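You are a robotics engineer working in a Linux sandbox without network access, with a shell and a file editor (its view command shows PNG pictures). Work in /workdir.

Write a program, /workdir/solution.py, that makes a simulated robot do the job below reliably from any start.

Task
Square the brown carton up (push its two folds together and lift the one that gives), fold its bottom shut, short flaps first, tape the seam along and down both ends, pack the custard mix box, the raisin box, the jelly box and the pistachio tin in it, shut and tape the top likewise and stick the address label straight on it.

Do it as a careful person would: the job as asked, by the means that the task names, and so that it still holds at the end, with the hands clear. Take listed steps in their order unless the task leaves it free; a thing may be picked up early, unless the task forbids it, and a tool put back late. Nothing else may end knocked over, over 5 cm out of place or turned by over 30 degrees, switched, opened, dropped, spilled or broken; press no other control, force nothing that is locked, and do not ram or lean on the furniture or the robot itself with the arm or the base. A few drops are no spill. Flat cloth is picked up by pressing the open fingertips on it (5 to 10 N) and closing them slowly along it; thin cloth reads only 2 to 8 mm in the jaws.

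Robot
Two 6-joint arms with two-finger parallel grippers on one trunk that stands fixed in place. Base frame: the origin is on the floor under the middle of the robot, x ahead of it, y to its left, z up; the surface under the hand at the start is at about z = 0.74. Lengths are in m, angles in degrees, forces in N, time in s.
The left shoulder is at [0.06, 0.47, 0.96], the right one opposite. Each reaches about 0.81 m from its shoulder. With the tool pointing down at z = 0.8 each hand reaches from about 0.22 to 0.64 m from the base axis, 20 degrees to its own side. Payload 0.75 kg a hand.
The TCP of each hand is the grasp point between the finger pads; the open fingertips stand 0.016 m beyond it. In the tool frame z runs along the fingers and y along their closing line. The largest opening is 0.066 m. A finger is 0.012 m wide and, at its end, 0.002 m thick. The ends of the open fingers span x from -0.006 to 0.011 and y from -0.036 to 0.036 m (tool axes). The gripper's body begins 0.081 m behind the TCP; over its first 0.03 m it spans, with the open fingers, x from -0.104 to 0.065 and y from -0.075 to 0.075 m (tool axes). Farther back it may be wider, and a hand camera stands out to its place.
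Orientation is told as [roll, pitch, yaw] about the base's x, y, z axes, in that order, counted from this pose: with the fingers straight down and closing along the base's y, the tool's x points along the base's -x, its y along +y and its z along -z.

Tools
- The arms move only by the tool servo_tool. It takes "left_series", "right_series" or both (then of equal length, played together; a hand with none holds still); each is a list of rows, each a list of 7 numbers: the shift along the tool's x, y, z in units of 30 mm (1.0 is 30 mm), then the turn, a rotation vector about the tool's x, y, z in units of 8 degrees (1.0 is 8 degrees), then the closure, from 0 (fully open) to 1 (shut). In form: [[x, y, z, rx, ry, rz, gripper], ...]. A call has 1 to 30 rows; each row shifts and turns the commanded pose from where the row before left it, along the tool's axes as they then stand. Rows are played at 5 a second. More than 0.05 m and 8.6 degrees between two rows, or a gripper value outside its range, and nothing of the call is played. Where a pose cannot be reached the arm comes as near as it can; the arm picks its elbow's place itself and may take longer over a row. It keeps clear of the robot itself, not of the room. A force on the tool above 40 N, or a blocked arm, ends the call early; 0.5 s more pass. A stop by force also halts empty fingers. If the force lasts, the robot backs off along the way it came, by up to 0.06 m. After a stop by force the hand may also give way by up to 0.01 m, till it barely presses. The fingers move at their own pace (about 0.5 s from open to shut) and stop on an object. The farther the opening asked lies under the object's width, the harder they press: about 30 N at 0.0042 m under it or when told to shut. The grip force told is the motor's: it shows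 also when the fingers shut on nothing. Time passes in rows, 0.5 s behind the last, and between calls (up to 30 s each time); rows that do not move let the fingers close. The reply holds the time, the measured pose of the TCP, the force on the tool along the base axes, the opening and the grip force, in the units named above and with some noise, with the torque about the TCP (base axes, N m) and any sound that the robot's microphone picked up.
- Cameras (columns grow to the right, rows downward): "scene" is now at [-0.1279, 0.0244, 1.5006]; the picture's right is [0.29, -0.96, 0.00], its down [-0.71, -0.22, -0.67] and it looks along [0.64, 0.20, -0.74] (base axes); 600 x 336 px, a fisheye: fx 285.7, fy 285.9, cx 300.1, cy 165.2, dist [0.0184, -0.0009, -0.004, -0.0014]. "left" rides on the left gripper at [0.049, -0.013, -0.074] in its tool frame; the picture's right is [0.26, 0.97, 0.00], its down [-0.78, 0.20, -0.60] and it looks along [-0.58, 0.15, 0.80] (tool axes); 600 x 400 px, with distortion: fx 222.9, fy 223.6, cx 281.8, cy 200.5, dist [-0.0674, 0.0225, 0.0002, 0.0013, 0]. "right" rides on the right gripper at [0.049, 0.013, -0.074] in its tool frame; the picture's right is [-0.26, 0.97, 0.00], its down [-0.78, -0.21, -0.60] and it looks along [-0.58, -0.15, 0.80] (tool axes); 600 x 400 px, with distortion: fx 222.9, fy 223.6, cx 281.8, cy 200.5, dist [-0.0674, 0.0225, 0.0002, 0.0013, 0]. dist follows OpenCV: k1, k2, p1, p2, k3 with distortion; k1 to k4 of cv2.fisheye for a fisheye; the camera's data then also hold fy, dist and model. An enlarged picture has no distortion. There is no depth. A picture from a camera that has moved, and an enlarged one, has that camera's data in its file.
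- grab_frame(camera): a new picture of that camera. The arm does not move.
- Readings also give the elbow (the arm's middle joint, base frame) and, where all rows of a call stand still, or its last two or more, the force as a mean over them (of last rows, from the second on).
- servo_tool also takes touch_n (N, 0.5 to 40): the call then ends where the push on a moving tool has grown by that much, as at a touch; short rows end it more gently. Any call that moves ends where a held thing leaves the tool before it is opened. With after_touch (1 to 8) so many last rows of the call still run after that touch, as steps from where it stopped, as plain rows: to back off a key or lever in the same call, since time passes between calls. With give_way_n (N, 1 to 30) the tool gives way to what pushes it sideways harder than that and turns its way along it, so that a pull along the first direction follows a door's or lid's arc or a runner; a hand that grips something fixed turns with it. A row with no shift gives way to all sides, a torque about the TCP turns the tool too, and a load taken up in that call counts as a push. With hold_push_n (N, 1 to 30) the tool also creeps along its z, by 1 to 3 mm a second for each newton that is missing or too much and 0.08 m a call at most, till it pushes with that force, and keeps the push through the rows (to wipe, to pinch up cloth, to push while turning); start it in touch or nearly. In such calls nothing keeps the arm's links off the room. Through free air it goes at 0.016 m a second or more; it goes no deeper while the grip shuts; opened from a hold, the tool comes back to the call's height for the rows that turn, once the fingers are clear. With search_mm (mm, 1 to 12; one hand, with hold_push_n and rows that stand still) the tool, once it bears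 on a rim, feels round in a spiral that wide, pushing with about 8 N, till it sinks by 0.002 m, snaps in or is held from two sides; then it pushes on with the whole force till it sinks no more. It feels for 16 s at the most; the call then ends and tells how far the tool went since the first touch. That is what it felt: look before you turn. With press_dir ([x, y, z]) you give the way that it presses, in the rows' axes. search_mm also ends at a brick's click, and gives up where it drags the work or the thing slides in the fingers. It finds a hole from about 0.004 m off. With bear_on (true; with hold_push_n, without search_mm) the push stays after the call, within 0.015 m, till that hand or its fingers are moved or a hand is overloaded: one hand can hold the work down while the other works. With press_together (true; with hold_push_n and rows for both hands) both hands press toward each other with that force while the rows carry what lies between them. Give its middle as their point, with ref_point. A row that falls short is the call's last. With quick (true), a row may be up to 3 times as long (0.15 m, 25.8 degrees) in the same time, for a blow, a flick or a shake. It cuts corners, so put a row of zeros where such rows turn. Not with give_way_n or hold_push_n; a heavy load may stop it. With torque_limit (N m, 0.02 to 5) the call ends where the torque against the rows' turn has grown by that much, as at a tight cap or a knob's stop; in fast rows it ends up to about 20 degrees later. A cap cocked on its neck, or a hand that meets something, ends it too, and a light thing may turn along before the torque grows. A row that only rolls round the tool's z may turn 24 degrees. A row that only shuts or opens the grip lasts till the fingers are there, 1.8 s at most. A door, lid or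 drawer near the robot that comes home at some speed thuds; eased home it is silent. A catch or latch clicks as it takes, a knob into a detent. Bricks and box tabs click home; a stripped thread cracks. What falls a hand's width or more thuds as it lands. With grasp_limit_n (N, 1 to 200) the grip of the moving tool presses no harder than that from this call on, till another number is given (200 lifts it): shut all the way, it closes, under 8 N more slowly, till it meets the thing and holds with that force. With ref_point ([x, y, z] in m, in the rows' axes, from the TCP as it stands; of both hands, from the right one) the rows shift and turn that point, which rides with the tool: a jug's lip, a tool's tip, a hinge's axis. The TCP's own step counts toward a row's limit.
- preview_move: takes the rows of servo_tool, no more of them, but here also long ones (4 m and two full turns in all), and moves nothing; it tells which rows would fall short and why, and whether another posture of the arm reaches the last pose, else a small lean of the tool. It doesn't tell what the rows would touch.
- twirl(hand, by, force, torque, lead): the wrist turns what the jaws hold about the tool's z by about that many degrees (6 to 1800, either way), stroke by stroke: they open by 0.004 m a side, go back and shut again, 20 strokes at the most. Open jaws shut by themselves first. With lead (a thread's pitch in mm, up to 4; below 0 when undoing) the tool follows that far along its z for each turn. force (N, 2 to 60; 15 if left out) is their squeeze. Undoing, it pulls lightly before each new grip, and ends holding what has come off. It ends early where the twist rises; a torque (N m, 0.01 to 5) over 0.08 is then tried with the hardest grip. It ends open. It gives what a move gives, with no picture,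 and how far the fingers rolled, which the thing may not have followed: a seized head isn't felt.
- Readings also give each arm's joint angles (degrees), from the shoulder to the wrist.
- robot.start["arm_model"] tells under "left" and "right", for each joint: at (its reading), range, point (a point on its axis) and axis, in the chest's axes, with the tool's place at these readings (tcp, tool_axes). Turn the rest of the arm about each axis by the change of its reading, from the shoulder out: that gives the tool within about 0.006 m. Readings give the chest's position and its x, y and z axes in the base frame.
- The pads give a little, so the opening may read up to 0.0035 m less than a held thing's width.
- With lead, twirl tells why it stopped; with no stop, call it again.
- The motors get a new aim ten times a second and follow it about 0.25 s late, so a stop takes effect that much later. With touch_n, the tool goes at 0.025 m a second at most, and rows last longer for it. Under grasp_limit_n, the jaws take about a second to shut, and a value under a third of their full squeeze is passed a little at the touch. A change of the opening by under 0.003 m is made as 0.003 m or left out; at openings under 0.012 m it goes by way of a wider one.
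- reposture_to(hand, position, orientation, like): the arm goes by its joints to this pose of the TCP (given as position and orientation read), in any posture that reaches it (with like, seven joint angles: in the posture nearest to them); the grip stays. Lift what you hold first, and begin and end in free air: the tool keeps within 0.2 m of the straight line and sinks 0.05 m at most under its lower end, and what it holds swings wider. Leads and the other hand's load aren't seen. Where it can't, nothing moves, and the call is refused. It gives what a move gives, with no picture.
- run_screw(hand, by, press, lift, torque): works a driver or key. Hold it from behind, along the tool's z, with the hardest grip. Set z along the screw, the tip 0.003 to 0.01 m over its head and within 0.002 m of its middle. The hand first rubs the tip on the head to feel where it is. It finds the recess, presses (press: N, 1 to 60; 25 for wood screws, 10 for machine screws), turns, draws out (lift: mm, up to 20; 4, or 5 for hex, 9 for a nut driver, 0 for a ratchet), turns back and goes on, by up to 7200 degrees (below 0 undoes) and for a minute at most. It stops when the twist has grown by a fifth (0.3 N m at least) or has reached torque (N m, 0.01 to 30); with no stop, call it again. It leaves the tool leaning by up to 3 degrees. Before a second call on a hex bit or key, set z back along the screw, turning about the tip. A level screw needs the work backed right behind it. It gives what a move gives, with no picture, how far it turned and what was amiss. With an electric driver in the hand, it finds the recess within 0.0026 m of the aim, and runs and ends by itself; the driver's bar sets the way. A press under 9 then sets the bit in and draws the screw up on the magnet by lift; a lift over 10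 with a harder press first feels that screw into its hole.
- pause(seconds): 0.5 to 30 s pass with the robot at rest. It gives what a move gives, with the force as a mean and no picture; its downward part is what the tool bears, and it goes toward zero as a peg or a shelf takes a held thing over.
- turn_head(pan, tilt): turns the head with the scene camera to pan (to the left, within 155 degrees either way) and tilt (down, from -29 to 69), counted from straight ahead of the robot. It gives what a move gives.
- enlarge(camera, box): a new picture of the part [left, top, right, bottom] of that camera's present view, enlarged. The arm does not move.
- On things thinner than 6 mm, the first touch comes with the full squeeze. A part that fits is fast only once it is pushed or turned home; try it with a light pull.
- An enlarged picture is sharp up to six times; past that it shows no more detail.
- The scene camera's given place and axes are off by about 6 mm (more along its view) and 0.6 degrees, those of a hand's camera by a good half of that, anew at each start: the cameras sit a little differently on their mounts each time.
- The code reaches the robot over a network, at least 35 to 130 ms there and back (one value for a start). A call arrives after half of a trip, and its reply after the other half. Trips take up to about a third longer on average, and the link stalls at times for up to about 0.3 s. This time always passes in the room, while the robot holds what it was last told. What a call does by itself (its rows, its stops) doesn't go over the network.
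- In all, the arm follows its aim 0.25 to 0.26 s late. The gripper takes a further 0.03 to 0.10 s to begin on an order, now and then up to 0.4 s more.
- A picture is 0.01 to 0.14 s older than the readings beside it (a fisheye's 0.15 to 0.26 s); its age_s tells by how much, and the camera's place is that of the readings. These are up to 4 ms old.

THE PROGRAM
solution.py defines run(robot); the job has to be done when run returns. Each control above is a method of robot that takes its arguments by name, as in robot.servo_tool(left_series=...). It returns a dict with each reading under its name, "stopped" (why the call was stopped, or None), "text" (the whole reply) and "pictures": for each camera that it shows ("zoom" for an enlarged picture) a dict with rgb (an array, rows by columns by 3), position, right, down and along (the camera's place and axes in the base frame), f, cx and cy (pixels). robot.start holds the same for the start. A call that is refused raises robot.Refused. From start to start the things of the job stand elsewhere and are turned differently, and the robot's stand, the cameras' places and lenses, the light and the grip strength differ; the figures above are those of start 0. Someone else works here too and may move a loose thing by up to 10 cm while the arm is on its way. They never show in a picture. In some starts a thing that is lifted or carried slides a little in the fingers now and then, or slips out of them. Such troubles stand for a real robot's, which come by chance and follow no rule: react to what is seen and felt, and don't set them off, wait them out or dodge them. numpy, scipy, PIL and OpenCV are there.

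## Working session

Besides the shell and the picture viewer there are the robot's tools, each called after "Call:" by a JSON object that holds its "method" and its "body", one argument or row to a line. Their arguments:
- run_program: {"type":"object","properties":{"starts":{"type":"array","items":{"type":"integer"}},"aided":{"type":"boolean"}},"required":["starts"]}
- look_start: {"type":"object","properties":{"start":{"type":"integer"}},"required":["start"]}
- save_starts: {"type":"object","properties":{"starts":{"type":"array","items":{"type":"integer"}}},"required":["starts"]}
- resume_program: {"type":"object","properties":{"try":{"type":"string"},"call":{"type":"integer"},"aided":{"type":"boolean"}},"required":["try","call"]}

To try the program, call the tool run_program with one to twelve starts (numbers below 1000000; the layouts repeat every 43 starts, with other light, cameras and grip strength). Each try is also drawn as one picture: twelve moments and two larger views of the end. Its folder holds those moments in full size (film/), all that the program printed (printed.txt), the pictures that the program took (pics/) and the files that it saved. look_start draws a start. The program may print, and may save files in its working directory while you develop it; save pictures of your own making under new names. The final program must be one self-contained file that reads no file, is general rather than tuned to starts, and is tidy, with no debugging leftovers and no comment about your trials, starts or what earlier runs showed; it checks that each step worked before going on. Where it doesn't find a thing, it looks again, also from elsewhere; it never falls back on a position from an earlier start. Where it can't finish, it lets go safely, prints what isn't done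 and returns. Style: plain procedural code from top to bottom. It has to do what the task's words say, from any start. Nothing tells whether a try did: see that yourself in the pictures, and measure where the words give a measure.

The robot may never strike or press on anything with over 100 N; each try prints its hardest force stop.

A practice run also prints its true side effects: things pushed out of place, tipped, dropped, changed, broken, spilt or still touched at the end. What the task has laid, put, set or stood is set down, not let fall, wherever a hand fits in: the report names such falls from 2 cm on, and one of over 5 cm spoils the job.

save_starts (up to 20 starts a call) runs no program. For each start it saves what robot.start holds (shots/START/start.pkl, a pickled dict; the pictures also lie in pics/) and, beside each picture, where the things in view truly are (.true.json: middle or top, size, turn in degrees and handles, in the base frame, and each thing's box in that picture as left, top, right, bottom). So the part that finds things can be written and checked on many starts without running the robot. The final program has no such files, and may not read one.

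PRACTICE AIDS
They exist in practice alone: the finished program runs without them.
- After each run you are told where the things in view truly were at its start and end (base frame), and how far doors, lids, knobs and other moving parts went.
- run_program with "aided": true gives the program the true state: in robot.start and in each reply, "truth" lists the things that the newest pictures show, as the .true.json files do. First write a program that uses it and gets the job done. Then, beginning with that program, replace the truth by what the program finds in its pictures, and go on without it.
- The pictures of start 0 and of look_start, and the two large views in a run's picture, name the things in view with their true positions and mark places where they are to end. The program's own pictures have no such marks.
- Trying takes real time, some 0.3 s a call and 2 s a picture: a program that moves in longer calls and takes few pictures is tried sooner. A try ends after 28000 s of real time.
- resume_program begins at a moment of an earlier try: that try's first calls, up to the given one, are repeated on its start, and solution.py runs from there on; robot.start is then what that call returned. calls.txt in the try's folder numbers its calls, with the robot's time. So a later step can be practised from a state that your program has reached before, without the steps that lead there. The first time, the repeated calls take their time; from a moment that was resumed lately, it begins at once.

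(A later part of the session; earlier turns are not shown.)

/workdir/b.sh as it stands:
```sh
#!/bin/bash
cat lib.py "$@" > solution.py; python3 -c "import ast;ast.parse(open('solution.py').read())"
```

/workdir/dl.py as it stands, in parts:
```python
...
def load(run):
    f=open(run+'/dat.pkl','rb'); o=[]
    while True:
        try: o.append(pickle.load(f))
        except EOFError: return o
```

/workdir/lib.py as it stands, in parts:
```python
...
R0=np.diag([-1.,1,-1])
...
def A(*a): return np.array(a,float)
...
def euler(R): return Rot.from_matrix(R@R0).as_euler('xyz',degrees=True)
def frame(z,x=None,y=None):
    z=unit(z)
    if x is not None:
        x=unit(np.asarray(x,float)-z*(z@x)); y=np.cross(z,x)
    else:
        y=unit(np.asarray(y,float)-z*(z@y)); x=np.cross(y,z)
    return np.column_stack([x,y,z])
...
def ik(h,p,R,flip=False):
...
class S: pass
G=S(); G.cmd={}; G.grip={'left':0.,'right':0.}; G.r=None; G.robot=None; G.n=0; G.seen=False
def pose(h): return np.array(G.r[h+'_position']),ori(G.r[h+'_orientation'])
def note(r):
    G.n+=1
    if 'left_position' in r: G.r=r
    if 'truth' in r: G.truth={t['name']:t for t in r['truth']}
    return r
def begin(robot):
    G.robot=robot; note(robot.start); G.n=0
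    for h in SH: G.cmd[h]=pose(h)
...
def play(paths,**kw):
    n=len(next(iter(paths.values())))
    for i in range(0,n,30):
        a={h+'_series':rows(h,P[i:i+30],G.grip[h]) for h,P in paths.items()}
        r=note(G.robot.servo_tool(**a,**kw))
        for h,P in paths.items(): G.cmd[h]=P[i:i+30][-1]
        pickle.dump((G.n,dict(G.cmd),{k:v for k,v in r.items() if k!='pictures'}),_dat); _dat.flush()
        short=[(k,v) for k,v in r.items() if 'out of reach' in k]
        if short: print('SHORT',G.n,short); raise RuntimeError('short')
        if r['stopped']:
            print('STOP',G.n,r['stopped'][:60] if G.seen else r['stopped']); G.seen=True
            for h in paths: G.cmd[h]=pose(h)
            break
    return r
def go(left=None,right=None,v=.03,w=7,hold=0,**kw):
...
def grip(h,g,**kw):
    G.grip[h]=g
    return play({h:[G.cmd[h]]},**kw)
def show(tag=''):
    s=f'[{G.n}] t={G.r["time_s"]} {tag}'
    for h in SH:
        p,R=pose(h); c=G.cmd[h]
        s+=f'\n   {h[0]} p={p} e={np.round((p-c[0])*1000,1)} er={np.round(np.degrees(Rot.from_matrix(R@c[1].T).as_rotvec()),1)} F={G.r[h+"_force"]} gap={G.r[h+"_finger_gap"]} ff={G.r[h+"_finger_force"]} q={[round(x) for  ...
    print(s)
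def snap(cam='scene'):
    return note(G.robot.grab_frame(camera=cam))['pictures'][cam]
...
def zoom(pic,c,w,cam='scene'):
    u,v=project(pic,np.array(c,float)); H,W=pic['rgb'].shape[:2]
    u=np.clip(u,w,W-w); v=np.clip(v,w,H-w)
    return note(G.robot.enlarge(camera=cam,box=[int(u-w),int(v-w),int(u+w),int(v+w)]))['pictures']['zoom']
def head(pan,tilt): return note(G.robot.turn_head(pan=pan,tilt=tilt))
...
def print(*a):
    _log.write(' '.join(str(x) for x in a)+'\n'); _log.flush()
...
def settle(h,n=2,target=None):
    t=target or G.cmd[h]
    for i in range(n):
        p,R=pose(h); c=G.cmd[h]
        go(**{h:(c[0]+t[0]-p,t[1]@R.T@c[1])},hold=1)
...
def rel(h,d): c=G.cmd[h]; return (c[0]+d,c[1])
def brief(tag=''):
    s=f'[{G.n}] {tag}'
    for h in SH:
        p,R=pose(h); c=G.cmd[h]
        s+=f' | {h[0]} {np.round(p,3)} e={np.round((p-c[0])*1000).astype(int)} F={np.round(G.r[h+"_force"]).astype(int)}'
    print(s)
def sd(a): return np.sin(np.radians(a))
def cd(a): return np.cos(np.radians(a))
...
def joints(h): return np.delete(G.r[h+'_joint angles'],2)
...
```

View /workdir/start0/pics/000_scene.png

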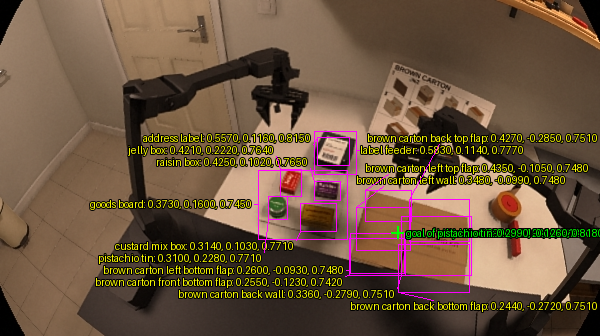

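```bash
cd /workdir && ls shots/0 shots/0/pics; python3 -c "
import json,glob
f=glob.glob('shots/0/pics/*scene*.true.json')[0]
d=json.load(open(f))
for t in (d if isinstance(d,list) else d.get('things',d)):
    print({k:v for k,v in t.items() if k!='box'})
"; ls runs; cat runs/014*/log.txt | tail -40; cat dl.py montage.py
```

```text
shots/0:
pics
start.pkl

shots/0/pics:
000_left.json
000_left.png
000_left.true.json
000_right.json
000_right.png
000_right.true.json
000_scene.json
000_scene.png
000_scene.true.json
{'name': 'custard mix box', 'centre': [0.314, 0.103, 0.771], 'size': [0.095, 0.052, 0.042], 'yaw': -85.0, 'tilt': 0, 'foot_top_z': [0.75, 0.792]}
{'name': 'brown carton inside', 'top': [0.299, -0.126, 0.818], 'size': [0.198, 0.138], 'yaw': -94.0}
{'name': 'raisin box', 'centre': [0.425, 0.102, 0.765], 'size': [0.072, 0.046, 0.03], 'yaw': -85.0, 'tilt': 0, 'foot_top_z': [0.75, 0.78]}
{'name': 'jelly box', 'centre': [0.421, 0.222, 0.764], 'size': [0.078, 0.05, 0.028], 'yaw': -1.0, 'tilt': 0, 'foot_top_z': [0.75, 0.778]}
{'name': 'pistachio tin', 'centre': [0.31, 0.228, 0.771], 'size': [0.055, 0.055, 0.043], 'yaw': -88.0, 'tilt': 0, 'foot_top_z': [0.75, 0.793]}
{'name': 'address label', 'centre': [0.557, 0.116, 0.815], 'size': [0.076, 0.114, 0.0], 'yaw': -94.0, 'tilt': 0, 'foot_top_z': [0.814, 0.816]}
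{'name': 'brown carton left wall', 'centre': [0.348, -0.099, 0.748], 'moves': 'turns', 'axis': [-1.0, 0.07, 0.0], 'pivot': [0.343, -0.174, 0.749], 'now': 2.0, 'shut_open': [90.0, 0.0]}
{'name': 'brown carton left bottom flap', 'centre': [0.26, -0.093, 0.748], 'handles': [[0.229, -0.115, 0.749]], 'moves': 'turns', 'axis': [-0.07, -1.0, 0.03], 'pivot': [0.299, -0.096, 0.748], 'now': 0.0, 'shut_open': [90.0, 0.0]}
{'name': 'brown carton front bottom flap', 'centre': [0.255, -0.123, 0.742], 'handles': [[0.227, -0.087, 0.742]], 'moves': 'turns', 'axis': [0.07, 1.0, 0.0], 'pivot': [0.293, -0.125, 0.742], 'now': 0.0, 'shut_open': [90.0, 0.0]}
{'name': 'brown carton left top flap', 'centre': [0.435, -0.105, 0.748], 'handles': [[0.465, -0.107, 0.748]], 'moves': 'turns', 'axis': [0.07, 1.0, -0.03], 'pivot': [0.397, -0.102, 0.748], 'now': 0.0, 'shut_open': [90.0, 0.0]}
{'name': 'goods board', 'centre': [0.373, 0.16, 0.745], 'size': [0.24, 0.21, 0.01], 'yaw': -88.0, 'tilt': 0, 'foot_top_z': [0.74, 0.75]}
{'name': 'brown carton front top flap', 'centre': [0.437, -0.135, 0.742], 'handles': [[0.466, -0.137, 0.742]], 'moves': 'turns', 'axis': [-0.07, -1.0, 0.0], 'pivot': [0.399, -0.133, 0.742], 'now': 0.0, 'shut_open': [90.0, 0.0]}
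{'name': 'label feeder', 'centre': [0.583, 0.114, 0.777], 'size': [0.12, 0.118, 0.075], 'yaw': -94.0, 'tilt': 0, 'foot_top_z': [0.74, 0.815]}
{'name': 'brown carton back wall', 'centre': [0.336, -0.279, 0.751], 'moves': 'turns', 'axis': [-1.0, 0.07, 0.0], 'pivot': [0.328, -0.383, 0.749], 'now': 178.0, 'shut_open': [90.0, 0.0]}
{'name': 'brown carton back bottom flap', 'centre': [0.244, -0.272, 0.751], 'handles': [[0.212, -0.304, 0.751]], 'moves': 'turns', 'axis': [-0.07, -1.0, 0.0], 'pivot': [0.283, -0.275, 0.751], 'now': 0.0, 'shut_open': [90.0, 0.0]}
{'name': 'brown carton back top flap', 'centre': [0.427, -0.285, 0.751], 'handles': [[0.456, -0.287, 0.751]], 'moves': 'turns', 'axis': [0.07, 1.0, 0.0], 'pivot': [0.389, -0.282, 0.751], 'now': 0.0, 'shut_open': [90.0, 0.0]}
002_start1
003_start0
004_start0
005_start0
006_start19
007_start19
008_start19
009_start19
010_start19
011_start19
012_start19
013_start19
014_start19
[13] 45 44.7 | l [0.403 0.042 0.758] e=[16 18 -4] F=[-4 11  1] | r [ 0.395 -0.293  0.858] e=[ 4 -6 -3] F=[ 3 -5  0]
[14] 60 58.8 | l [0.4   0.015 0.756] e=[10 14 -3] F=[-3  8  1] | r [ 0.395 -0.295  0.88 ] e=[ 2 -4 -3] F=[ 1 -3  1]
[15] 75 75.0 | l [ 0.403 -0.016  0.756] e=[12  8  0] F=[0 5 0] | r [ 0.397 -0.291  0.896] e=[ 3 -5 -2] F=[-1 -3  2]
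[16] 90 90.2 | l [ 0.399 -0.024  0.752] e=[ 8  9 -4] F=[-4  7  1] | r [ 0.394 -0.258  0.904] e=[ 0 -2 -1] F=[ 1 -2  2]
[17] 98 96.8 | l [ 0.402 -0.022  0.752] e=[12 11 -4] F=[-3  9  1] | r [ 0.396 -0.24   0.905] e=[ 2 -7  0] F=[-1 -6  6]
[18] 97.6 | l [ 0.405 -0.02   0.752] e=[14 12 -4] F=[-2 10  1] | r [ 0.397 -0.237  0.905] e=[ 6 -7  7] F=[-5 -7 11]
[19] 98.9 | l [0.39  0.026 0.805] e=[  0  -1 -11] F=[ 3 -4 -5] | r [ 0.396 -0.233  0.905] e=[ 5 -3  7] F=[ 0 -2  7]
[21] 110 109.2 | l [0.3   0.251 0.995] e=[ 0  1 -5] F=[ 0  0 -2] | r [ 0.395 -0.203  0.9  ] e=[ 2 -1  5] F=[-2 -2  3]
[22] 120 120.0 | l [0.3   0.251 0.995] e=[ 0  1 -5] F=[ 1  0 -3] | r [ 0.392 -0.178  0.889] e=[-2  1  5] F=[-3  0  4]
[25] back 110 112.7 | l [0.3   0.251 0.996] e=[ 0  1 -4] F=[ 2 -1 -3] | r [ 0.391 -0.195  0.897] e=[-4  8  0] F=[1 4 4]
[26] back 95 98.1 | l [0.3   0.251 0.996] e=[ 0  1 -3] F=[ 0  0 -2] | r [ 0.394 -0.235  0.906] e=[-1  6  1] F=[3 3 5]
[27] back 88 91.2 | l [0.3   0.251 0.997] e=[ 0  1 -3] F=[ 0  0 -2] | r [ 0.394 -0.253  0.908] e=[-1  6  1] F=[1 1 6]
[28] 110 109.7 | l [0.3   0.251 0.997] e=[ 0  1 -3] F=[ 0 -1 -2] | r [ 0.395 -0.206  0.9  ] e=[ 1 -3  5] F=[-1 -2  5]
[29] 122 123.1 | l [0.3   0.251 0.997] e=[ 0  1 -3] F=[ 1  0 -1] | r [ 0.393 -0.174  0.885] e=[0 1 4] F=[-3 -1  3]
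[30] 134 135.0 | l [0.3   0.251 0.997] e=[ 0  1 -3] F=[ 1  0 -2] | r [ 0.391 -0.149  0.866] e=[-2  0  5] F=[-3 -1  2]
[31] 145 135.0 | l [0.3   0.251 0.998] e=[ 0  1 -2] F=[ 0 -1 -2] | r [ 0.404 -0.136  0.865] e=[12 -5 25] F=[ -6 -10  26]
[34] back 135 135.0 | l [0.3   0.25  0.998] e=[ 0  1 -2] F=[ 0 -1 -1] | r [ 0.392 -0.139  0.866] e=[-2  9  4] F=[3 5 5]
[35] back 120 125.1 | l [0.3   0.25  0.998] e=[ 0  1 -2] F=[ 1 -1  0] | r [ 0.394 -0.175  0.882] e=[-1  4 -4] F=[ 4  4 -1]
[36] back 105 110.1 | l [0.3   0.25  0.998] e=[ 0  1 -2] F=[ 2 -2 -1] | r [ 0.394 -0.21   0.9  ] e=[-1  4 -2] F=[2 4 2]
[37] back 90 95.2 | l [0.3   0.25  0.998] e=[ 0  1 -1] F=[ 0 -1 -1] | r [ 0.394 -0.25   0.907] e=[-1  4  1] F=[2 2 3]
[38] back 88 93.5 | l [0.3   0.25  0.998] e=[ 0  1 -1] F=[ 1 -1 -1] | r [ 0.394 -0.254  0.907] e=[-1  5  1] F=[1 1 5]
[39] free 91.1 | l [0.3   0.25  0.999] e=[ 1  0 -1] F=[ 1 -1  0] | r [ 0.391 -0.26   0.929] e=[-4 -2 -7] F=[ 1  1 -3]
[42] 110 111.8 | l [0.3   0.25  0.999] e=[ 0  0 -1] F=[ 1  0 -1] | r [ 0.393 -0.203  0.901] e=[-1  0  6] F=[-1 -1  4]
[43] 122 125.3 | l [0.3   0.25  0.999] e=[ 0  0 -1] F=[ 0 -1  0] | r [ 0.391 -0.176  0.884] e=[-2 -2  3] F=[-3 -2  2]
[44] 134 135.0 | l [0.3   0.25  0.999] e=[ 0  0 -1] F=[ 1  0 -1] | r [ 0.393 -0.153  0.868] e=[ 0 -3  6] F=[-4 -5  7]
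[45] 146 135.0 | l [0.3   0.25  0.999] e=[ 0  0 -1] F=[ 0 -2  0] | r [ 0.404 -0.133  0.868] e=[12 -3 30] F=[ -8 -12  28]
STOP 46 stopped in row 4 (right hand): the force on the tool passed its limit at 41 N (the readings are from after the stop); the commanded pose is now the measured one
[46] 158 135.0 | l [0.3   0.25  0.999] e=[ 0  1 -1] F=[ 1 -1  2] | r [ 0.41  -0.121  0.868] e=[0 0 0] F=[3 4 3]
STOP 47 stopped in row 7 (right hand): the force on the tool passed 
[47] 170 135.0 | l [0.3   0.25  0.999] e=[ 0  1 -1] F=[ 2 -2  1] | r [ 0.417 -0.113  0.868] e=[0 0 0] F=[3 4 3]
STOP 48 stopped in row 7 (right hand): the force on the tool passed 
[48] 170 135.0 | l [0.3   0.251 0.999] e=[ 0  1 -1] F=[ 1 -2  1] | r [ 0.421 -0.108  0.868] e=[0 0 0] F=[3 3 3]
STOP 51 stopped in row 8 (right hand): the force on the tool passed 
[51] back 160 135.0 | l [0.3   0.251 0.998] e=[ 0  1 -1] F=[ 1 -1  1] | r [ 0.422 -0.107  0.868] e=[0 0 0] F=[0 1 5]
[52] back 145 135.0 | l [0.3   0.251 0.998] e=[ 0  1 -1] F=[ 2 -1  0] | r [ 0.407 -0.118  0.868] e=[13 13 26] F=[ 8  7 16]
[53] back 130 135.0 | l [0.3   0.251 0.998] e=[ 0  1 -1] F=[1 0 1] | r [ 0.395 -0.153  0.868] e=[ 0  5 -3] F=[5 4 0]
[54] back 115 122.4 | l [0.3   0.251 0.998] e=[ 0  1 -1] F=[1 0 1] | r [ 0.395 -0.186  0.888] e=[ 0  5 -4] F=[4 3 0]
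[55] back 100 110.2 | l [0.3   0.251 0.998] e=[ 0  1 -1] F=[ 0 -1  1] | r [ 0.395 -0.223  0.902] e=[ 0  5 -2] F=[4 3 0]
[56] back 88 100.2 | l [0.3   0.251 0.998] e=[ 0  1 -2] F=[ 1 -1  0] | r [ 0.394 -0.249  0.909] e=[-1 10  3] F=[1 3 5]
[57] free 92.8 | l [0.3   0.251 0.998] e=[ 0  1 -2] F=[ 0 -2  0] | r [ 0.392 -0.259  0.93 ] e=[-3  0 -7] F=[ 1  0 -3]
import os,sys,pickle,glob
src=open('/workdir/lib.py').read().replace("_log=open('log.txt','w')","_log=sys.stdout").replace("_dat=open('dat.pkl','wb')","")
exec(src)
def last(k=-1): return sorted(glob.glob('/workdir/runs/*'),key=lambda s:int(os.path.basename(s).split('_')[0]))[k]
def load(run):
    f=open(run+'/dat.pkl','rb'); o=[]
    while True:
        try: o.append(pickle.load(f))
        except EOFError: return o
import sys
from PIL import Image, ImageDraw
def montage(files,out,cols=3,scale=1.0):
    ims=[Image.open(f).convert('RGB') for f in files]
    w=int(max(i.width for i in ims)*scale);h=int(max(i.height for i in ims)*scale)
    rows=(len(ims)+cols-1)//cols
    M=Image.new('RGB',(w*cols,h*rows))
    for k,(i,f) in enumerate(zip(ims,files)):
        i=i.resize((int(i.width*scale),int(i.height*scale)),Image.LANCZOS)
        ImageDraw.Draw(i).text((3,3),'/'.join(f.split('/')[-3:]),fill=(0,255,0))
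        M.paste(i,((k%cols)*w,(k//cols)*h))
    M.save(out)
if __name__=='__main__':
    montage(sys.argv[4:],sys.argv[1],int(sys.argv[2]),float(sys.argv[3]))
```

```bash
cd /workdir && ls runs/014*/ runs/014*/film runs/014*/pics; cat runs/014*/calls.txt | cut -c1-100 | tail -45; ls v
```

```text
runs/014_start19/:
calls.txt
dat.pkl
film
film.png
log.txt
pics
printed.txt
solution.py

runs/014_start19/film:
00_0s.png
01_2s.png
02_15s.png
03_21s.png
04_34s.png
05_39s.png
06_53s.png
07_59s.png
08_72s.png
09_78s.png
10_91s.png
11_92s.png

runs/014_start19/pics:
000_left.json
000_left.png
000_right.json
000_right.png
000_scene.json
000_scene.png
002_scene.json
002_scene.png
028_zoom.json
028_zoom.png
039_zoom.json
039_zoom.png
049_zoom.json
049_zoom.png
060_zoom.json
060_zoom.png
072_zoom.json
072_zoom.png
15 24.2 s servo_tool
16 25.8 s servo_tool
17 27.2 s servo_tool
18 28.2 s servo_tool
19 30.8 s servo_tool
20 33.6 s servo_tool
21 35.0 s servo_tool
22 36.4 s servo_tool
23 36.5 s enlarge
24 39.1 s pause
25 40.5 s servo_tool
26 42.1 s servo_tool
27 43.4 s servo_tool
28 45.3 s servo_tool
29 47.0 s servo_tool
30 48.6 s servo_tool
31 50.0 s servo_tool
32 50.1 s enlarge
33 52.8 s pause
34 54.2 s servo_tool
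35 55.8 s servo_tool
36 57.4 s servo_tool
37 59.0 s servo_tool
38 60.0 s servo_tool
39 62.0 s servo_tool
40 62.1 s enlarge
41 63.7 s servo_tool
42 65.5 s servo_tool
43 67.1 s servo_tool
44 68.7 s servo_tool
45 70.3 s servo_tool
46 71.5 s servo_tool
47 73.5 s servo_tool
48 75.4 s servo_tool
49 75.5 s enlarge
50 78.1 s pause
51 80.4 s servo_tool
52 82.2 s servo_tool
53 83.8 s servo_tool
54 85.5 s servo_tool
55 87.1 s servo_tool
56 88.7 s servo_tool
57 90.7 s servo_tool
58 90.8 s enlarge
59 92.4 s servo_tool
m.png
m1.png
```

View /workdir/runs/014_start19/film/11_92s.png

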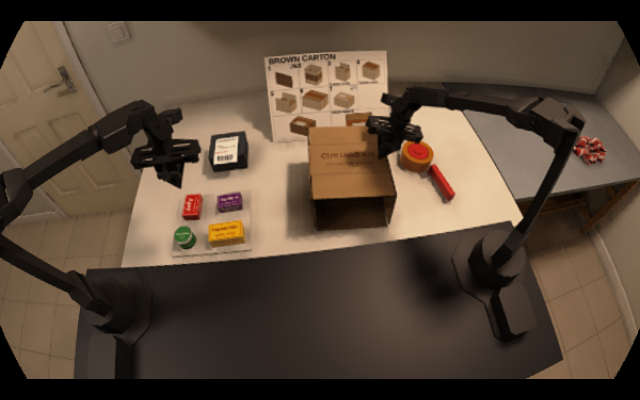

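View /workdir/runs/014_start19/pics/060_zoom.png

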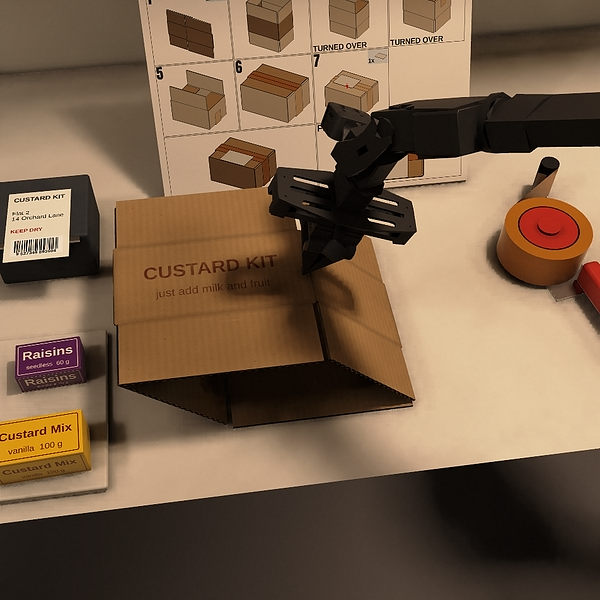

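```bash
cd /workdir && ls runs/00[2-5]*/pics/*.png; python3 -c "
import json,glob
for s in range(20):
  out={}
  for f in glob.glob(f'shots/{s}/pics/*.true.json'):
    for t in json.load(open(f)):
        out[t['name']]=t
  g=[t for n,t in out.items() if 'gun' in n or 'tape' in n]
  print(s,[(t['name'],t['centre'],t['yaw'],t.get('handles')) for t in g], out.get('brown carton front bottom flap',{}).get('pivot'), out.get('brown carton inside',{}).get('yaw'))
"
```

```text
runs/002_start1/pics/000_left.png
runs/002_start1/pics/000_right.png
runs/002_start1/pics/000_scene.png
runs/003_start0/pics/000_left.png
runs/003_start0/pics/000_right.png
runs/003_start0/pics/000_scene.png
runs/003_start0/pics/003_scene.png
runs/003_start0/pics/004_zoom.png
runs/003_start0/pics/005_zoom.png
runs/003_start0/pics/006_zoom.png
runs/003_start0/pics/007_zoom.png
runs/003_start0/pics/008_zoom.png
runs/003_start0/pics/009_zoom.png
runs/003_start0/pics/010_zoom.png
runs/003_start0/pics/011_zoom.png
runs/003_start0/pics/012_zoom.png
runs/004_start0/pics/000_left.png
runs/004_start0/pics/000_right.png
runs/004_start0/pics/000_scene.png
runs/004_start0/pics/007_scene.png
runs/004_start0/pics/008_zoom.png
runs/004_start0/pics/010_right.png
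runs/004_start0/pics/011_zoom.png
runs/004_start0/pics/013_right.png
runs/004_start0/pics/014_zoom.png
runs/004_start0/pics/017_right.png
runs/004_start0/pics/018_zoom.png
runs/004_start0/pics/022_right.png
runs/004_start0/pics/023_zoom.png
runs/004_start0/pics/024_scene.png
runs/004_start0/pics/025_zoom.png
runs/004_start0/pics/028_scene.png
runs/004_start0/pics/029_zoom.png
runs/004_start0/pics/031_scene.png
runs/004_start0/pics/032_zoom.png
runs/005_start0/pics/000_left.png
runs/005_start0/pics/000_right.png
runs/005_start0/pics/000_scene.png
runs/005_start0/pics/009_scene.png
runs/005_start0/pics/010_zoom.png
runs/005_start0/pics/011_left.png
runs/005_start0/pics/012_right.png
runs/005_start0/pics/020_zoom.png
runs/005_start0/pics/023_zoom.png
runs/005_start0/pics/028_zoom.png
runs/005_start0/pics/033_zoom.png
runs/005_start0/pics/037_zoom.pngTraceback (most recent call last):
  File "<string>", line 7, in <module>
    out[t['name']]=t
        ~^^^^^^^^
TypeError: string indices must be integers, not 'str'
```

```bash
cd /workdir && python3 montage.py v/m.png 2 0.85 runs/004_start0/pics/{011_zoom,014_zoom,018_zoom,023_zoom}.png; python3 -c "
import json,glob
for s in range(20):
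  out={}
  for f in glob.glob(f'shots/{s}/pics/*.true.json'):
    d=json.load(open(f))
    for t in d['things']:
        out[t['name']]=t
  g=[t for n,t in out.items() if 'gun' in n or 'tape' in n]
  print(s,[(t['name'],t['centre'],t['yaw'],t.get('handles')) for t in g], out.get('brown carton front bottom flap',{}).get('pivot'), out.get('brown carton inside',{}).get('yaw'))
"
```

```text
0 [] [0.293, -0.125, 0.742] -94.0
1 [] [0.343, -0.122, 0.742] -88.0
2 [] [0.374, -0.311, 0.742] -97.0
3 [] [0.398, -0.126, 0.742] -98.0
4 [] [0.35, -0.14, 0.742] -84.0
5 [] [0.36, -0.154, 0.742] -74.0
6 [] [0.329, -0.055, 0.742] -79.0
7 [] [0.345, -0.168, 0.742] -98.0
8 [] [0.416, -0.044, 0.742] -76.0
9 [] [0.349, -0.172, 0.742] -91.0
10 [] [0.391, -0.068, 0.742] -109.0
11 [] [0.4, -0.121, 0.742] -104.0
12 [] [0.371, -0.072, 0.742] -96.0
13 [] [0.342, -0.044, 0.742] -76.0
14 [] [0.351, -0.063, 0.742] 7.0
15 [] [0.311, -0.191, 0.742] -66.0
16 [] [0.338, -0.049, 0.742] -94.0
17 [] [0.35, -0.048, 0.742] -71.0
18 [] [0.253, -0.036, 0.742] -101.0
19 [] [0.344, -0.025, 0.742] -90.0
```

View /workdir/v/m.png

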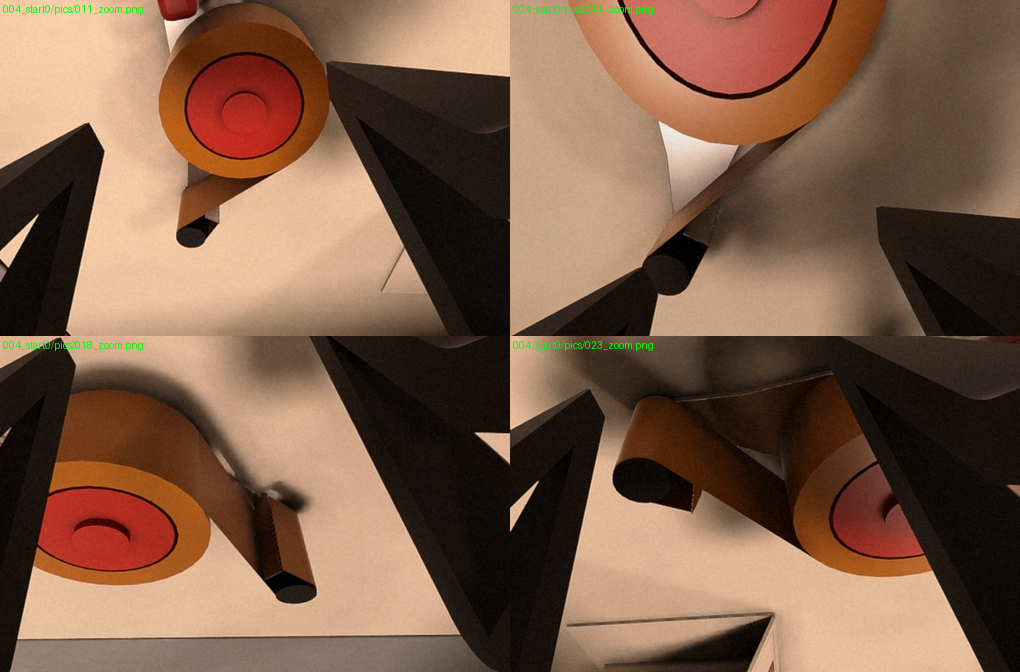

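```bash
cd /workdir && python3 - <<'E'
from dl import *
for r in ('runs/014_start19',):
    d=load(r)
    for t in d[0][2]['truth']:
        if 'carton' not in t['name']: print({k:v for k,v in t.items() if k!='box'})
def gunR(t,tilt,s):
    gx=-Z*cd(tilt)+t*sd(tilt); tz=np.cross(t,Z)
    return frame(tz,x=s*gx),gx
for az in (90,135,180):
  t=A(cd(az),sd(az),0)
  for s in (-1,1):
    for fl in (False,True):
        print('az',az,'s',s,'flip',fl)
        for d,tilt,z in ((-.115,35,.87),(-.105,20,.93),(0,0,.93),(.105,-20,.93),(.115,-45,.87)):
            R,gx=gunR(t,tilt,s); p=A(.42,-.12,z)+t*d-gx*.2
            q=ik('right',p,R,fl); print('   ',np.round(q).astype(int) if q is not None else None,end='')
        print()
E
```

```text
{'name': 'custard mix box', 'centre': [0.288, 0.195, 0.771], 'size': [0.095, 0.052, 0.042], 'yaw': -87.0, 'tilt': 0, 'foot_top_z': [0.75, 0.792]}
{'name': 'raisin box', 'centre': [0.398, 0.19, 0.765], 'size': [0.072, 0.046, 0.03], 'yaw': -87.0, 'tilt': 0, 'foot_top_z': [0.75, 0.78]}
{'name': 'jelly box', 'centre': [0.398, 0.31, 0.764], 'size': [0.078, 0.05, 0.028], 'yaw': -3.0, 'tilt': 0, 'foot_top_z': [0.75, 0.778]}
{'name': 'pistachio tin', 'centre': [0.288, 0.32, 0.771], 'size': [0.055, 0.055, 0.043], 'yaw': -90.0, 'tilt': 0, 'foot_top_z': [0.75, 0.793]}
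{'name': 'address label', 'centre': [0.572, 0.2, 0.815], 'size': [0.076, 0.114, 0.0], 'yaw': -90.0, 'tilt': 0, 'foot_top_z': [0.814, 0.816]}
{'name': 'red tape gun', 'centre': [0.468, -0.44, 0.769], 'size': [0.307, 0.125, 0.058], 'yaw': 10.0, 'tilt': 0, 'foot_top_z': [0.74, 0.798], 'handles': [[0.379, -0.473, 0.769]]}
az 90 s -1 flip FalseTraceback (most recent call last):
  File "<stdin>", line 16, in <module>
TypeError: print() got an unexpected keyword argument 'end'
```

```bash
cd /workdir && sed -i 's/^exec(src)/exec(src)\ndel print/' dl.py && python3 - <<'E'
from dl import *
def gunR(t,tilt,s):
    gx=-Z*cd(tilt)+t*sd(tilt); tz=np.cross(t,Z)
    return frame(tz,x=s*gx),gx
for az in (90,135,180):
  t=A(cd(az),sd(az),0)
  for s in (-1,1):
    for fl in (False,True):
        print('az',az,'s',s,'flip',fl,end='')
        for d,tilt,z in ((-.115,35,.87),(-.105,20,.93),(0,0,.93),(.105,-20,.93),(.115,-45,.87)):
            R,gx=gunR(t,tilt,s); p=A(.42,-.12,z)+t*d-gx*.2
            q=ik('right',p,R,fl); print(' ',','.join(str(int(x)) for x in q) if q is not None else None,end='')
        print()
E
```

```text
az 90 s -1 flip False  36,-9,150,-135,59,8  47,-15,134,-113,54,-32  65,9,103,-100,67,-65  72,42,51,-91,73,-105  None
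az 90 s -1 flip True  36,-9,150,44,-59,-171  47,-15,134,66,-54,147  65,9,103,79,-67,114  72,42,51,88,-73,74  None
az 90 s 1 flip False  36,-9,150,-135,59,-171  47,-15,134,-113,54,147  65,9,103,-100,67,114  72,42,51,-91,73,74  None
az 90 s 1 flip True  36,-9,150,44,-59,8  47,-15,134,66,-54,-32  65,9,103,79,-67,-65  72,42,51,88,-73,-105  None
az 135 s -1 flip False  6,18,110,129,52,71  14,4,112,127,40,65  43,-4,121,177,26,2  73,3,113,-129,38,-63  84,22,109,-129,55,-79
az 135 s -1 flip True  6,18,110,-50,-52,-108  14,4,112,-52,-40,-114  43,-4,121,-2,-26,-177  73,3,113,50,-38,116  84,22,109,50,-55,100
az 135 s 1 flip False  6,18,110,129,52,-108  14,4,112,127,40,-114  43,-4,121,177,26,-177  73,3,113,-129,38,116  84,22,109,-129,55,100
az 135 s 1 flip True  6,18,110,-50,-52,71  14,4,112,-52,-40,65  43,-4,121,-2,-26,2  73,3,113,50,-38,-63  84,22,109,50,-55,-79
az 180 s -1 flip False  None  15,44,47,90,74,107  22,10,102,99,69,65  38,-15,134,111,56,34  55,-7,154,140,63,-25
az 180 s -1 flip True  None  15,44,47,-89,-74,-72  22,10,102,-80,-69,-114  38,-15,134,-68,-56,-145  55,-7,154,-39,-63,154
az 180 s 1 flip False  None  15,44,47,90,74,-72  22,10,102,99,69,-114  38,-15,134,111,56,-145  55,-7,154,140,63,154
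az 180 s 1 flip True  None  15,44,47,-89,-74,107  22,10,102,-80,-69,65  38,-15,134,-68,-56,34  55,-7,154,-39,-63,-25
```

```bash
cd /workdir && python3 - <<'E'
from dl import *
def gunR(t,tilt,s,b):
    gx=-Z*cd(tilt)+t*sd(tilt); gz=-np.cross(t,Z)
    return frame(-gz*cd(b)+gx*sd(b),x=s*gx),gx
for b in (35,):
 for c in (A(.42,-.12,0),A(.42,-.25,0)):
  for az in (70,90,135,180):
   t=A(cd(az),sd(az),0)
   for s in (-1,1):
        print('b',b,c[:2],'az',az,'s',s,end='')
        for d,tilt,z in ((-.115,35,.87),(-.105,10,.93),(0,0,.93),(.105,-10,.93),(.115,-35,.87)):
            R,gx=gunR(t,tilt,s,b); p=c+Z*z+t*d-gx*.2
            q=ik('right',p,R); print(' ',','.join(str(int(x)) for x in q) if q is not None else None,end='')
        print()
E
```

```text
b 35 [ 0.42 -0.12] az 70 s -1  50,-32,145,-72,43,-44  59,-11,106,-55,72,-83  63,19,66,-54,86,-97  None  None
b 35 [ 0.42 -0.12] az 70 s 1  50,-32,145,-72,43,135  59,-11,106,-55,72,96  63,19,66,-54,86,82  None  None
b 35 [ 0.42 -0.12] az 90 s -1  15,-23,139,67,6,149  44,-16,110,-44,45,-110  60,8,82,-51,65,-107  None  None
b 35 [ 0.42 -0.12] az 90 s 1  15,-23,139,67,6,-30  44,-16,110,-44,45,69  60,8,82,-51,65,72  None  None
b 35 [ 0.42 -0.12] az 135 s -1  3,21,85,67,59,126  18,3,89,40,43,140  43,-3,97,1,31,177  69,2,91,-39,42,-142  85,20,88,-67,57,-125
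b 35 [ 0.42 -0.12] az 135 s 1  3,21,85,67,59,-53  18,3,89,40,43,-39  43,-3,97,1,31,-2  69,2,91,-39,42,37  85,20,88,-67,57,54
b 35 [ 0.42 -0.12] az 180 s -1  None  None  27,8,81,51,67,106  42,-16,110,46,47,107  70,-25,140,-44,3,-175
b 35 [ 0.42 -0.12] az 180 s 1  None  None  27,8,81,51,67,-73  42,-16,110,46,47,-72  70,-25,140,-44,3,4
b 35 [ 0.42 -0.25] az 70 s -1  0,-48,153,10,13,-150  39,-30,122,-50,59,-99  53,-2,96,-54,74,-96  58,30,49,-55,91,-112  None
b 35 [ 0.42 -0.25] az 70 s 1  0,-48,153,10,13,29  39,-30,122,-50,59,80  53,-2,96,-54,74,83  58,30,49,-55,91,67  None
b 35 [ 0.42 -0.25] az 90 s -1  -21,-22,138,77,38,122  17,-29,121,-15,33,-149  48,-12,106,-48,54,-113  62,13,76,-53,73,-114  69,44,47,-61,90,-128
b 35 [ 0.42 -0.25] az 90 s 1  -21,-22,138,77,38,-57  17,-29,121,-15,33,30  48,-12,106,-48,54,66  62,13,76,-53,73,65  69,44,47,-61,90,51
b 35 [ 0.42 -0.25] az 135 s -1  -12,23,81,64,73,120  -1,0,94,51,57,121  23,-17,111,30,37,142  58,-19,114,-30,35,-154  83,-2,119,-73,53,-116
b 35 [ 0.42 -0.25] az 135 s 1  -12,23,81,64,73,-59  -1,0,94,51,57,-58  23,-17,111,30,37,-37  58,-19,114,-30,35,25  83,-2,119,-73,53,63
b 35 [ 0.42 -0.25] az 180 s -1  None  6,38,35,56,99,115  8,0,91,54,81,92  15,-28,121,54,70,89  41,-54,155,51,30,78
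b 35 [ 0.42 -0.25] az 180 s 1  None  6,38,35,56,99,-64  8,0,91,54,81,-87  15,-28,121,54,70,-90  41,-54,155,51,30,-101
```

```bash
cd /workdir && python3 - <<'E'
s=open('lib.py').read()
s=s.replace("""    n=len(next(iter(paths.values())))
""","""    n=len(next(iter(paths.values())))
    for h,P in paths.items(): check(h,P)
""")
s+='''
LO=A(-175,-104,2,-175,-105,-175); HI=A(175,70,178,175,126,175)
def check(h,P):
    q=joints(h)
    for k,(p,R) in enumerate(P):
        c=[ik(h,p,R,f) for f in (False,True)]
        if c[0] is None: print('UNREACHABLE',h,k,p); raise RuntimeError('unreachable')
        c=[q+(x-q+180)%360-180 for x in c]
        q=min(c,key=lambda x:np.abs(x-q).sum())
        if (q<LO).any() or (q>HI).any(): print('LIMIT',h,k,p,np.round(q)); raise RuntimeError('limit')
def gun():
    t=G.truth['red tape gun']; print('   G',{k:v for k,v in t.items() if k not in('name','box','size')})
def alltruth():
    for n,t in G.truth.items(): print('   T',{k:v for k,v in t.items() if k!='box'})
'''
open('lib.py','w').write(s)
E
cat > g1.py <<'E'
def run(robot):
    begin(robot)
    head(-22,50); p=snap()
    t=G.truth['red tape gun']; gx=A(cd(t['yaw']),sd(t['yaw']),0); gy=np.cross(Z,gx); H=A(*t['handles'][0])
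    b=35; Rg=frame(-Z*cd(b)+gx*sd(b),x=-gx); P=H+gx*.028-Z*.003
    go(right=[(P-Rg[:,2]*.08+Z*.1,Rg),(P-Rg[:,2]*.05,Rg)],left=(A(.3,.25,1.0),R0),hold=2)
    settle('right',1); snap('right'); c=G.cmd['right']
    go(right=(c[0]+Rg[:,2]*.05,c[1]),v=.015,hold=2); brief()
    grip('right',1); show('gripped'); snap('right'); gun()
    go(right=rel('right',Z*.15),v=.02,hold=3); show('lifted'); snap('right'); gun()
    zoom(p,P+gx*.06+Z*.15,60)
    Gm=np.column_stack([gx,gy,Z]); RT=Gm.T@Rg; 
    def gp(roll,t,tilt):
        x=-Z*cd(tilt)+t*sd(tilt); z=-np.cross(t,Z); M=np.column_stack([x,np.cross(z,x),z])
        return roll-x*.21,M@RT
    t=A(cd(70),sd(70),0)
    T=gp(A(.42,-.18,.85),t,-30)
    print(ik('right',*T))
    r=note(robot.reposture_to(hand='right',position=list(T[0]),orientation=list(euler(T[1])))); G.cmd['right']=pose('right'); print(r['text'][:300])
    go(right=T,hold=2); show('hang'); snap('right'); p=snap(); gun()
    zoom(p,[.42,-.2,.9],70)
E
./b.sh g1.py
```

```text
(no output)
```

Call:
{"method": "run_program", "body": {
  "starts": [19],
  "aided": true
}}

```text
start 19: the program crashed; ended at 2 s after 2 calls; force stops 0; side effects: none; picture: runs/015_start19/film.png
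truly, at the start (base frame, m): brown carton middle [0.397, -0.025, 0.742], turned -90.0 degrees; custard mix box middle [0.288, 0.195, 0.771], turned -87.0 degrees; brown carton inside top [0.35, -0.025, 0.818], turned -90.0 degrees; raisin box middle [0.398, 0.19, 0.765], turned -87.0 degrees; jelly box middle [0.398, 0.31, 0.764], turned -3.0 degrees; pistachio tin middle [0.288, 0.32, 0.771], turned -90.0 degrees; address label middle [0.572, 0.2, 0.815], turned -90.0 degrees; brown carton left bottom flap middle [0.31, 0.005, 0.748], turned to 0.0 degrees (shut 90.0, open 0.0); brown carton front bottom flap middle [0.306, -0.025, 0.742], turned to 0.0 degrees (shut 90.0, open 0.0); brown carton left wall middle [0.397, 0.005, 0.748], turned to 2.0 degrees (shut 90.0, open 0.0); brown carton back bottom flap middle [0.306, -0.175, 0.751], turned to 0.0 degrees (shut 90.0, open 0.0); brown carton back wall middle [0.397, -0.175, 0.751], turned to 178.0 degrees (shut 90.0, open 0.0); brown carton left top flap middle [0.485, 0.005, 0.748], turned to 0.0 degrees (shut 90.0, open 0.0); brown carton front top flap middle [0.489, -0.025, 0.742], turned to 0.0 degrees (shut 90.0, open 0.0); brown carton back top flap middle [0.489, -0.175, 0.751], turned to 0.0 degrees (shut 90.0, open 0.0); goods board middle [0.348, 0.25, 0.745], turned -90.0 degrees
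truly, at the end (base frame, m): brown carton middle [0.397, -0.025, 0.742], turned -90.0 degrees; custard mix box middle [0.288, 0.195, 0.771], turned -87.0 degrees; brown carton inside top [0.35, -0.025, 0.818], turned -90.0 degrees; raisin box middle [0.398, 0.19, 0.765], turned -87.0 degrees; jelly box middle [0.398, 0.31, 0.764], turned -3.0 degrees; pistachio tin middle [0.288, 0.32, 0.771], turned -90.0 degrees; address label middle [0.572, 0.2, 0.815], turned -90.0 degrees; brown carton left bottom flap middle [0.31, 0.005, 0.748], turned to 0.0 degrees (shut 90.0, open 0.0); brown carton front bottom flap middle [0.306, -0.025, 0.742], turned to 0.0 degrees (shut 90.0, open 0.0); brown carton left wall middle [0.397, 0.005, 0.748], turned to 2.0 degrees (shut 90.0, open 0.0); brown carton back bottom flap middle [0.306, -0.175, 0.751], turned to 0.0 degrees (shut 90.0, open 0.0); brown carton back wall middle [0.397, -0.175, 0.751], turned to 178.0 degrees (shut 90.0, open 0.0); brown carton left top flap middle [0.485, 0.005, 0.748], turned to 0.0 degrees (shut 90.0, open 0.0); brown carton front top flap middle [0.489, -0.025, 0.742], turned to 0.0 degrees (shut 90.0, open 0.0); brown carton back top flap middle [0.489, -0.175, 0.751], turned to 0.0 degrees (shut 90.0, open 0.0); goods board middle [0.348, 0.25, 0.745], turned -90.0 degrees
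truly, parts that move: brown carton left bottom flap turns from 90 (shut) to 0 (open) degrees: 0 at the start, 0 to 0 on the way, 0 at the end; brown carton front bottom flap turns from 90 (shut) to 0 (open) degrees: 0 at the start, 0 to 0 on the way, 0 at the end; brown carton left wall turns from 90 (shut) to 0 (open) degrees: 2 at the start, 2 to 2 on the way, 2 at the end; brown carton back bottom flap turns from 90 (shut) to 0 (open) degrees: 0 at the start, 0 to 0 on the way, 0 at the end; brown carton back wall turns from 90 (shut) to 0 (open) degrees: 178 at the start, 178 to 178 on the way, 178 at the end; brown carton left top flap turns from 90 (shut) to 0 (open) degrees: 0 at the start, 0 to 0 on the way, 0 at the end; brown carton front top flap turns from 90 (shut) to 0 (open) degrees: 0 at the start, 0 to 0 on the way, 0 at the end; brown carton back top flap turns from 90 (shut) to 0 (open) degrees: 0 at the start, 0 to 0 on the way, 0 at the end
Traceback (most recent call last):
  File "solution.py", line 189, in run
    t=G.truth['red tape gun']; gx=A(cd(t['yaw']),sd(t['yaw']),0); gy=np.cross(Z,gx); H=A(*t['handles'][0])
      ~~~~~~~^^^^^^^^^^^^^^^^
KeyError: 'red tape gun'
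```

```bash
cd /workdir && sed -i "s/if 'truth' in r: G.truth={t\['name'\]:t for t in r\['truth'\]}/if 'truth' in r: G.truth.update({t['name']:t for t in r['truth']})/; s/G.seen=False$/G.seen=False; G.truth={}/" lib.py && grep -n "truth" lib.py | head -4 && sed -i "s/    head(-22,50); p=snap()/    go(right=(A(.3,-.3,1.0),R0),left=(A(.3,.25,1.0),R0)); head(-22,50); p=snap(); snap('right')/" g1.py && ./b.sh g1.py
```

```text
37:G=S(); G.cmd={}; G.grip={'left':0.,'right':0.}; G.r=None; G.robot=None; G.n=0; G.seen=False; G.truth={}
42:    if 'truth' in r: G.truth.update({t['name']:t for t in r['truth']})
127:    for n,t in G.truth.items():
134:    print('   A',' '.join(f"{n.replace('brown carton ','').replace(' flap','').replace('bottom','B').replace('top','T').replace(' wall','W').replace(' ','')}={t['now']}" for n,t in G.truth.items() if 'now' in t), [ (t.get('top'),t['yaw']) for n,t in G.truth.items() if 'inside' in n])
```

Call:
{"method": "run_program", "body": {
  "starts": [19],
  "aided": true
}}

```text
start 19: the program ran to its end; ended at 21 s after 18 calls; force stops 0; side effects: kit gun is still touched; picture: runs/016_start19/film.png
truly, at the start (base frame, m): brown carton middle [0.397, -0.025, 0.742], turned -90.0 degrees; custard mix box middle [0.288, 0.195, 0.771], turned -87.0 degrees; brown carton inside top [0.35, -0.025, 0.818], turned -90.0 degrees; raisin box middle [0.398, 0.19, 0.765], turned -87.0 degrees; jelly box middle [0.398, 0.31, 0.764], turned -3.0 degrees; pistachio tin middle [0.288, 0.32, 0.771], turned -90.0 degrees; address label middle [0.572, 0.2, 0.815], turned -90.0 degrees; brown carton left bottom flap middle [0.31, 0.005, 0.748], turned to 0.0 degrees (shut 90.0, open 0.0); brown carton front bottom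 flap middle [0.306, -0.025, 0.742], turned to 0.0 degrees (shut 90.0, open 0.0); brown carton left wall middle [0.397, 0.005, 0.748], turned to 2.0 degrees (shut 90.0, open 0.0); brown carton back bottom flap middle [0.306, -0.175, 0.751], turned to 0.0 degrees (shut 90.0, open 0.0); brown carton back wall middle [0.397, -0.175, 0.751], turned to 178.0 degrees (shut 90.0, open 0.0); brown carton left top flap middle [0.485, 0.005, 0.748], turned to 0.0 degrees (shut 90.0, open 0.0); brown carton front top flap middle [0.489, -0.025, 0.742], turned to 0.0 degrees (shut 90.0, open 0.0); brown carton back top flap middle [0.489, -0.175, 0.751], turned to 0.0 degrees (shut 90.0, open 0.0); goods board middle [0.348, 0.25, 0.745], turned -90.0 degrees
truly, at the end (base frame, m): brown carton middle [0.398, -0.025, 0.742], turned -90.0 degrees; custard mix box middle [0.288, 0.195, 0.771], turned -87.0 degrees; brown carton inside top [0.35, -0.025, 0.818], turned -90.0 degrees; raisin box middle [0.398, 0.19, 0.765], turned -87.0 degrees; jelly box middle [0.398, 0.31, 0.764], turned -3.0 degrees; pistachio tin middle [0.288, 0.32, 0.771], turned -90.0 degrees; address label middle [0.572, 0.2, 0.815], turned -90.0 degrees; red tape gun middle [0.443, -0.131, 0.967], turned -94.0 degrees; goods board middle [0.348, 0.25, 0.745], turned -90.0 degrees; brown carton front top flap middle [0.489, -0.025, 0.742], turned to 0.0 degrees (shut 90.0, open 0.0); brown carton left top flap middle [0.485, 0.005, 0.748], turned to 0.0 degrees (shut 90.0, open 0.0); brown carton back top flap middle [0.489, -0.175, 0.751], turned to 0.4 degrees (shut 90.0, open 0.0); brown carton back wall middle [0.397, -0.175, 0.751], turned to 178.0 degrees (shut 90.0, open 0.0); brown carton left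 wall middle [0.398, 0.005, 0.748], turned to 2.0 degrees (shut 90.0, open 0.0); brown carton left bottom flap middle [0.31, 0.005, 0.748], turned to 0.0 degrees (shut 90.0, open 0.0); brown carton front bottom flap middle [0.306, -0.025, 0.742], turned to -0.0 degrees (shut 90.0, open 0.0)
truly, parts that move: brown carton left bottom flap turns from 90 (shut) to 0 (open) degrees: 0 at the start, 0 to 0 on the way, 0 at the end; brown carton front bottom flap turns from 90 (shut) to 0 (open) degrees: 0 at the start, 0 to 0 on the way, -0 at the end; brown carton left wall turns from 90 (shut) to 0 (open) degrees: 2 at the start, 2 to 2 on the way, 2 at the end; brown carton back bottom flap turns from 90 (shut) to 0 (open) degrees: 0 at the start, 0 to 0 on the way, 0 at the end; brown carton back wall turns from 90 (shut) to 0 (open) degrees: 178 at the start, 178 to 178 on the way, 178 at the end; brown carton left top flap turns from 90 (shut) to 0 (open) degrees: 0 at the start, 0 to 0 on the way, 0 at the end; brown carton front top flap turns from 90 (shut) to 0 (open) degrees: 0 at the start, 0 to 0 on the way, 0 at the end; brown carton back top flap turns from 90 (shut) to 0 (open) degrees: 0 at the start, 0 to 0.4 on the way, 0.4 at the end
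```

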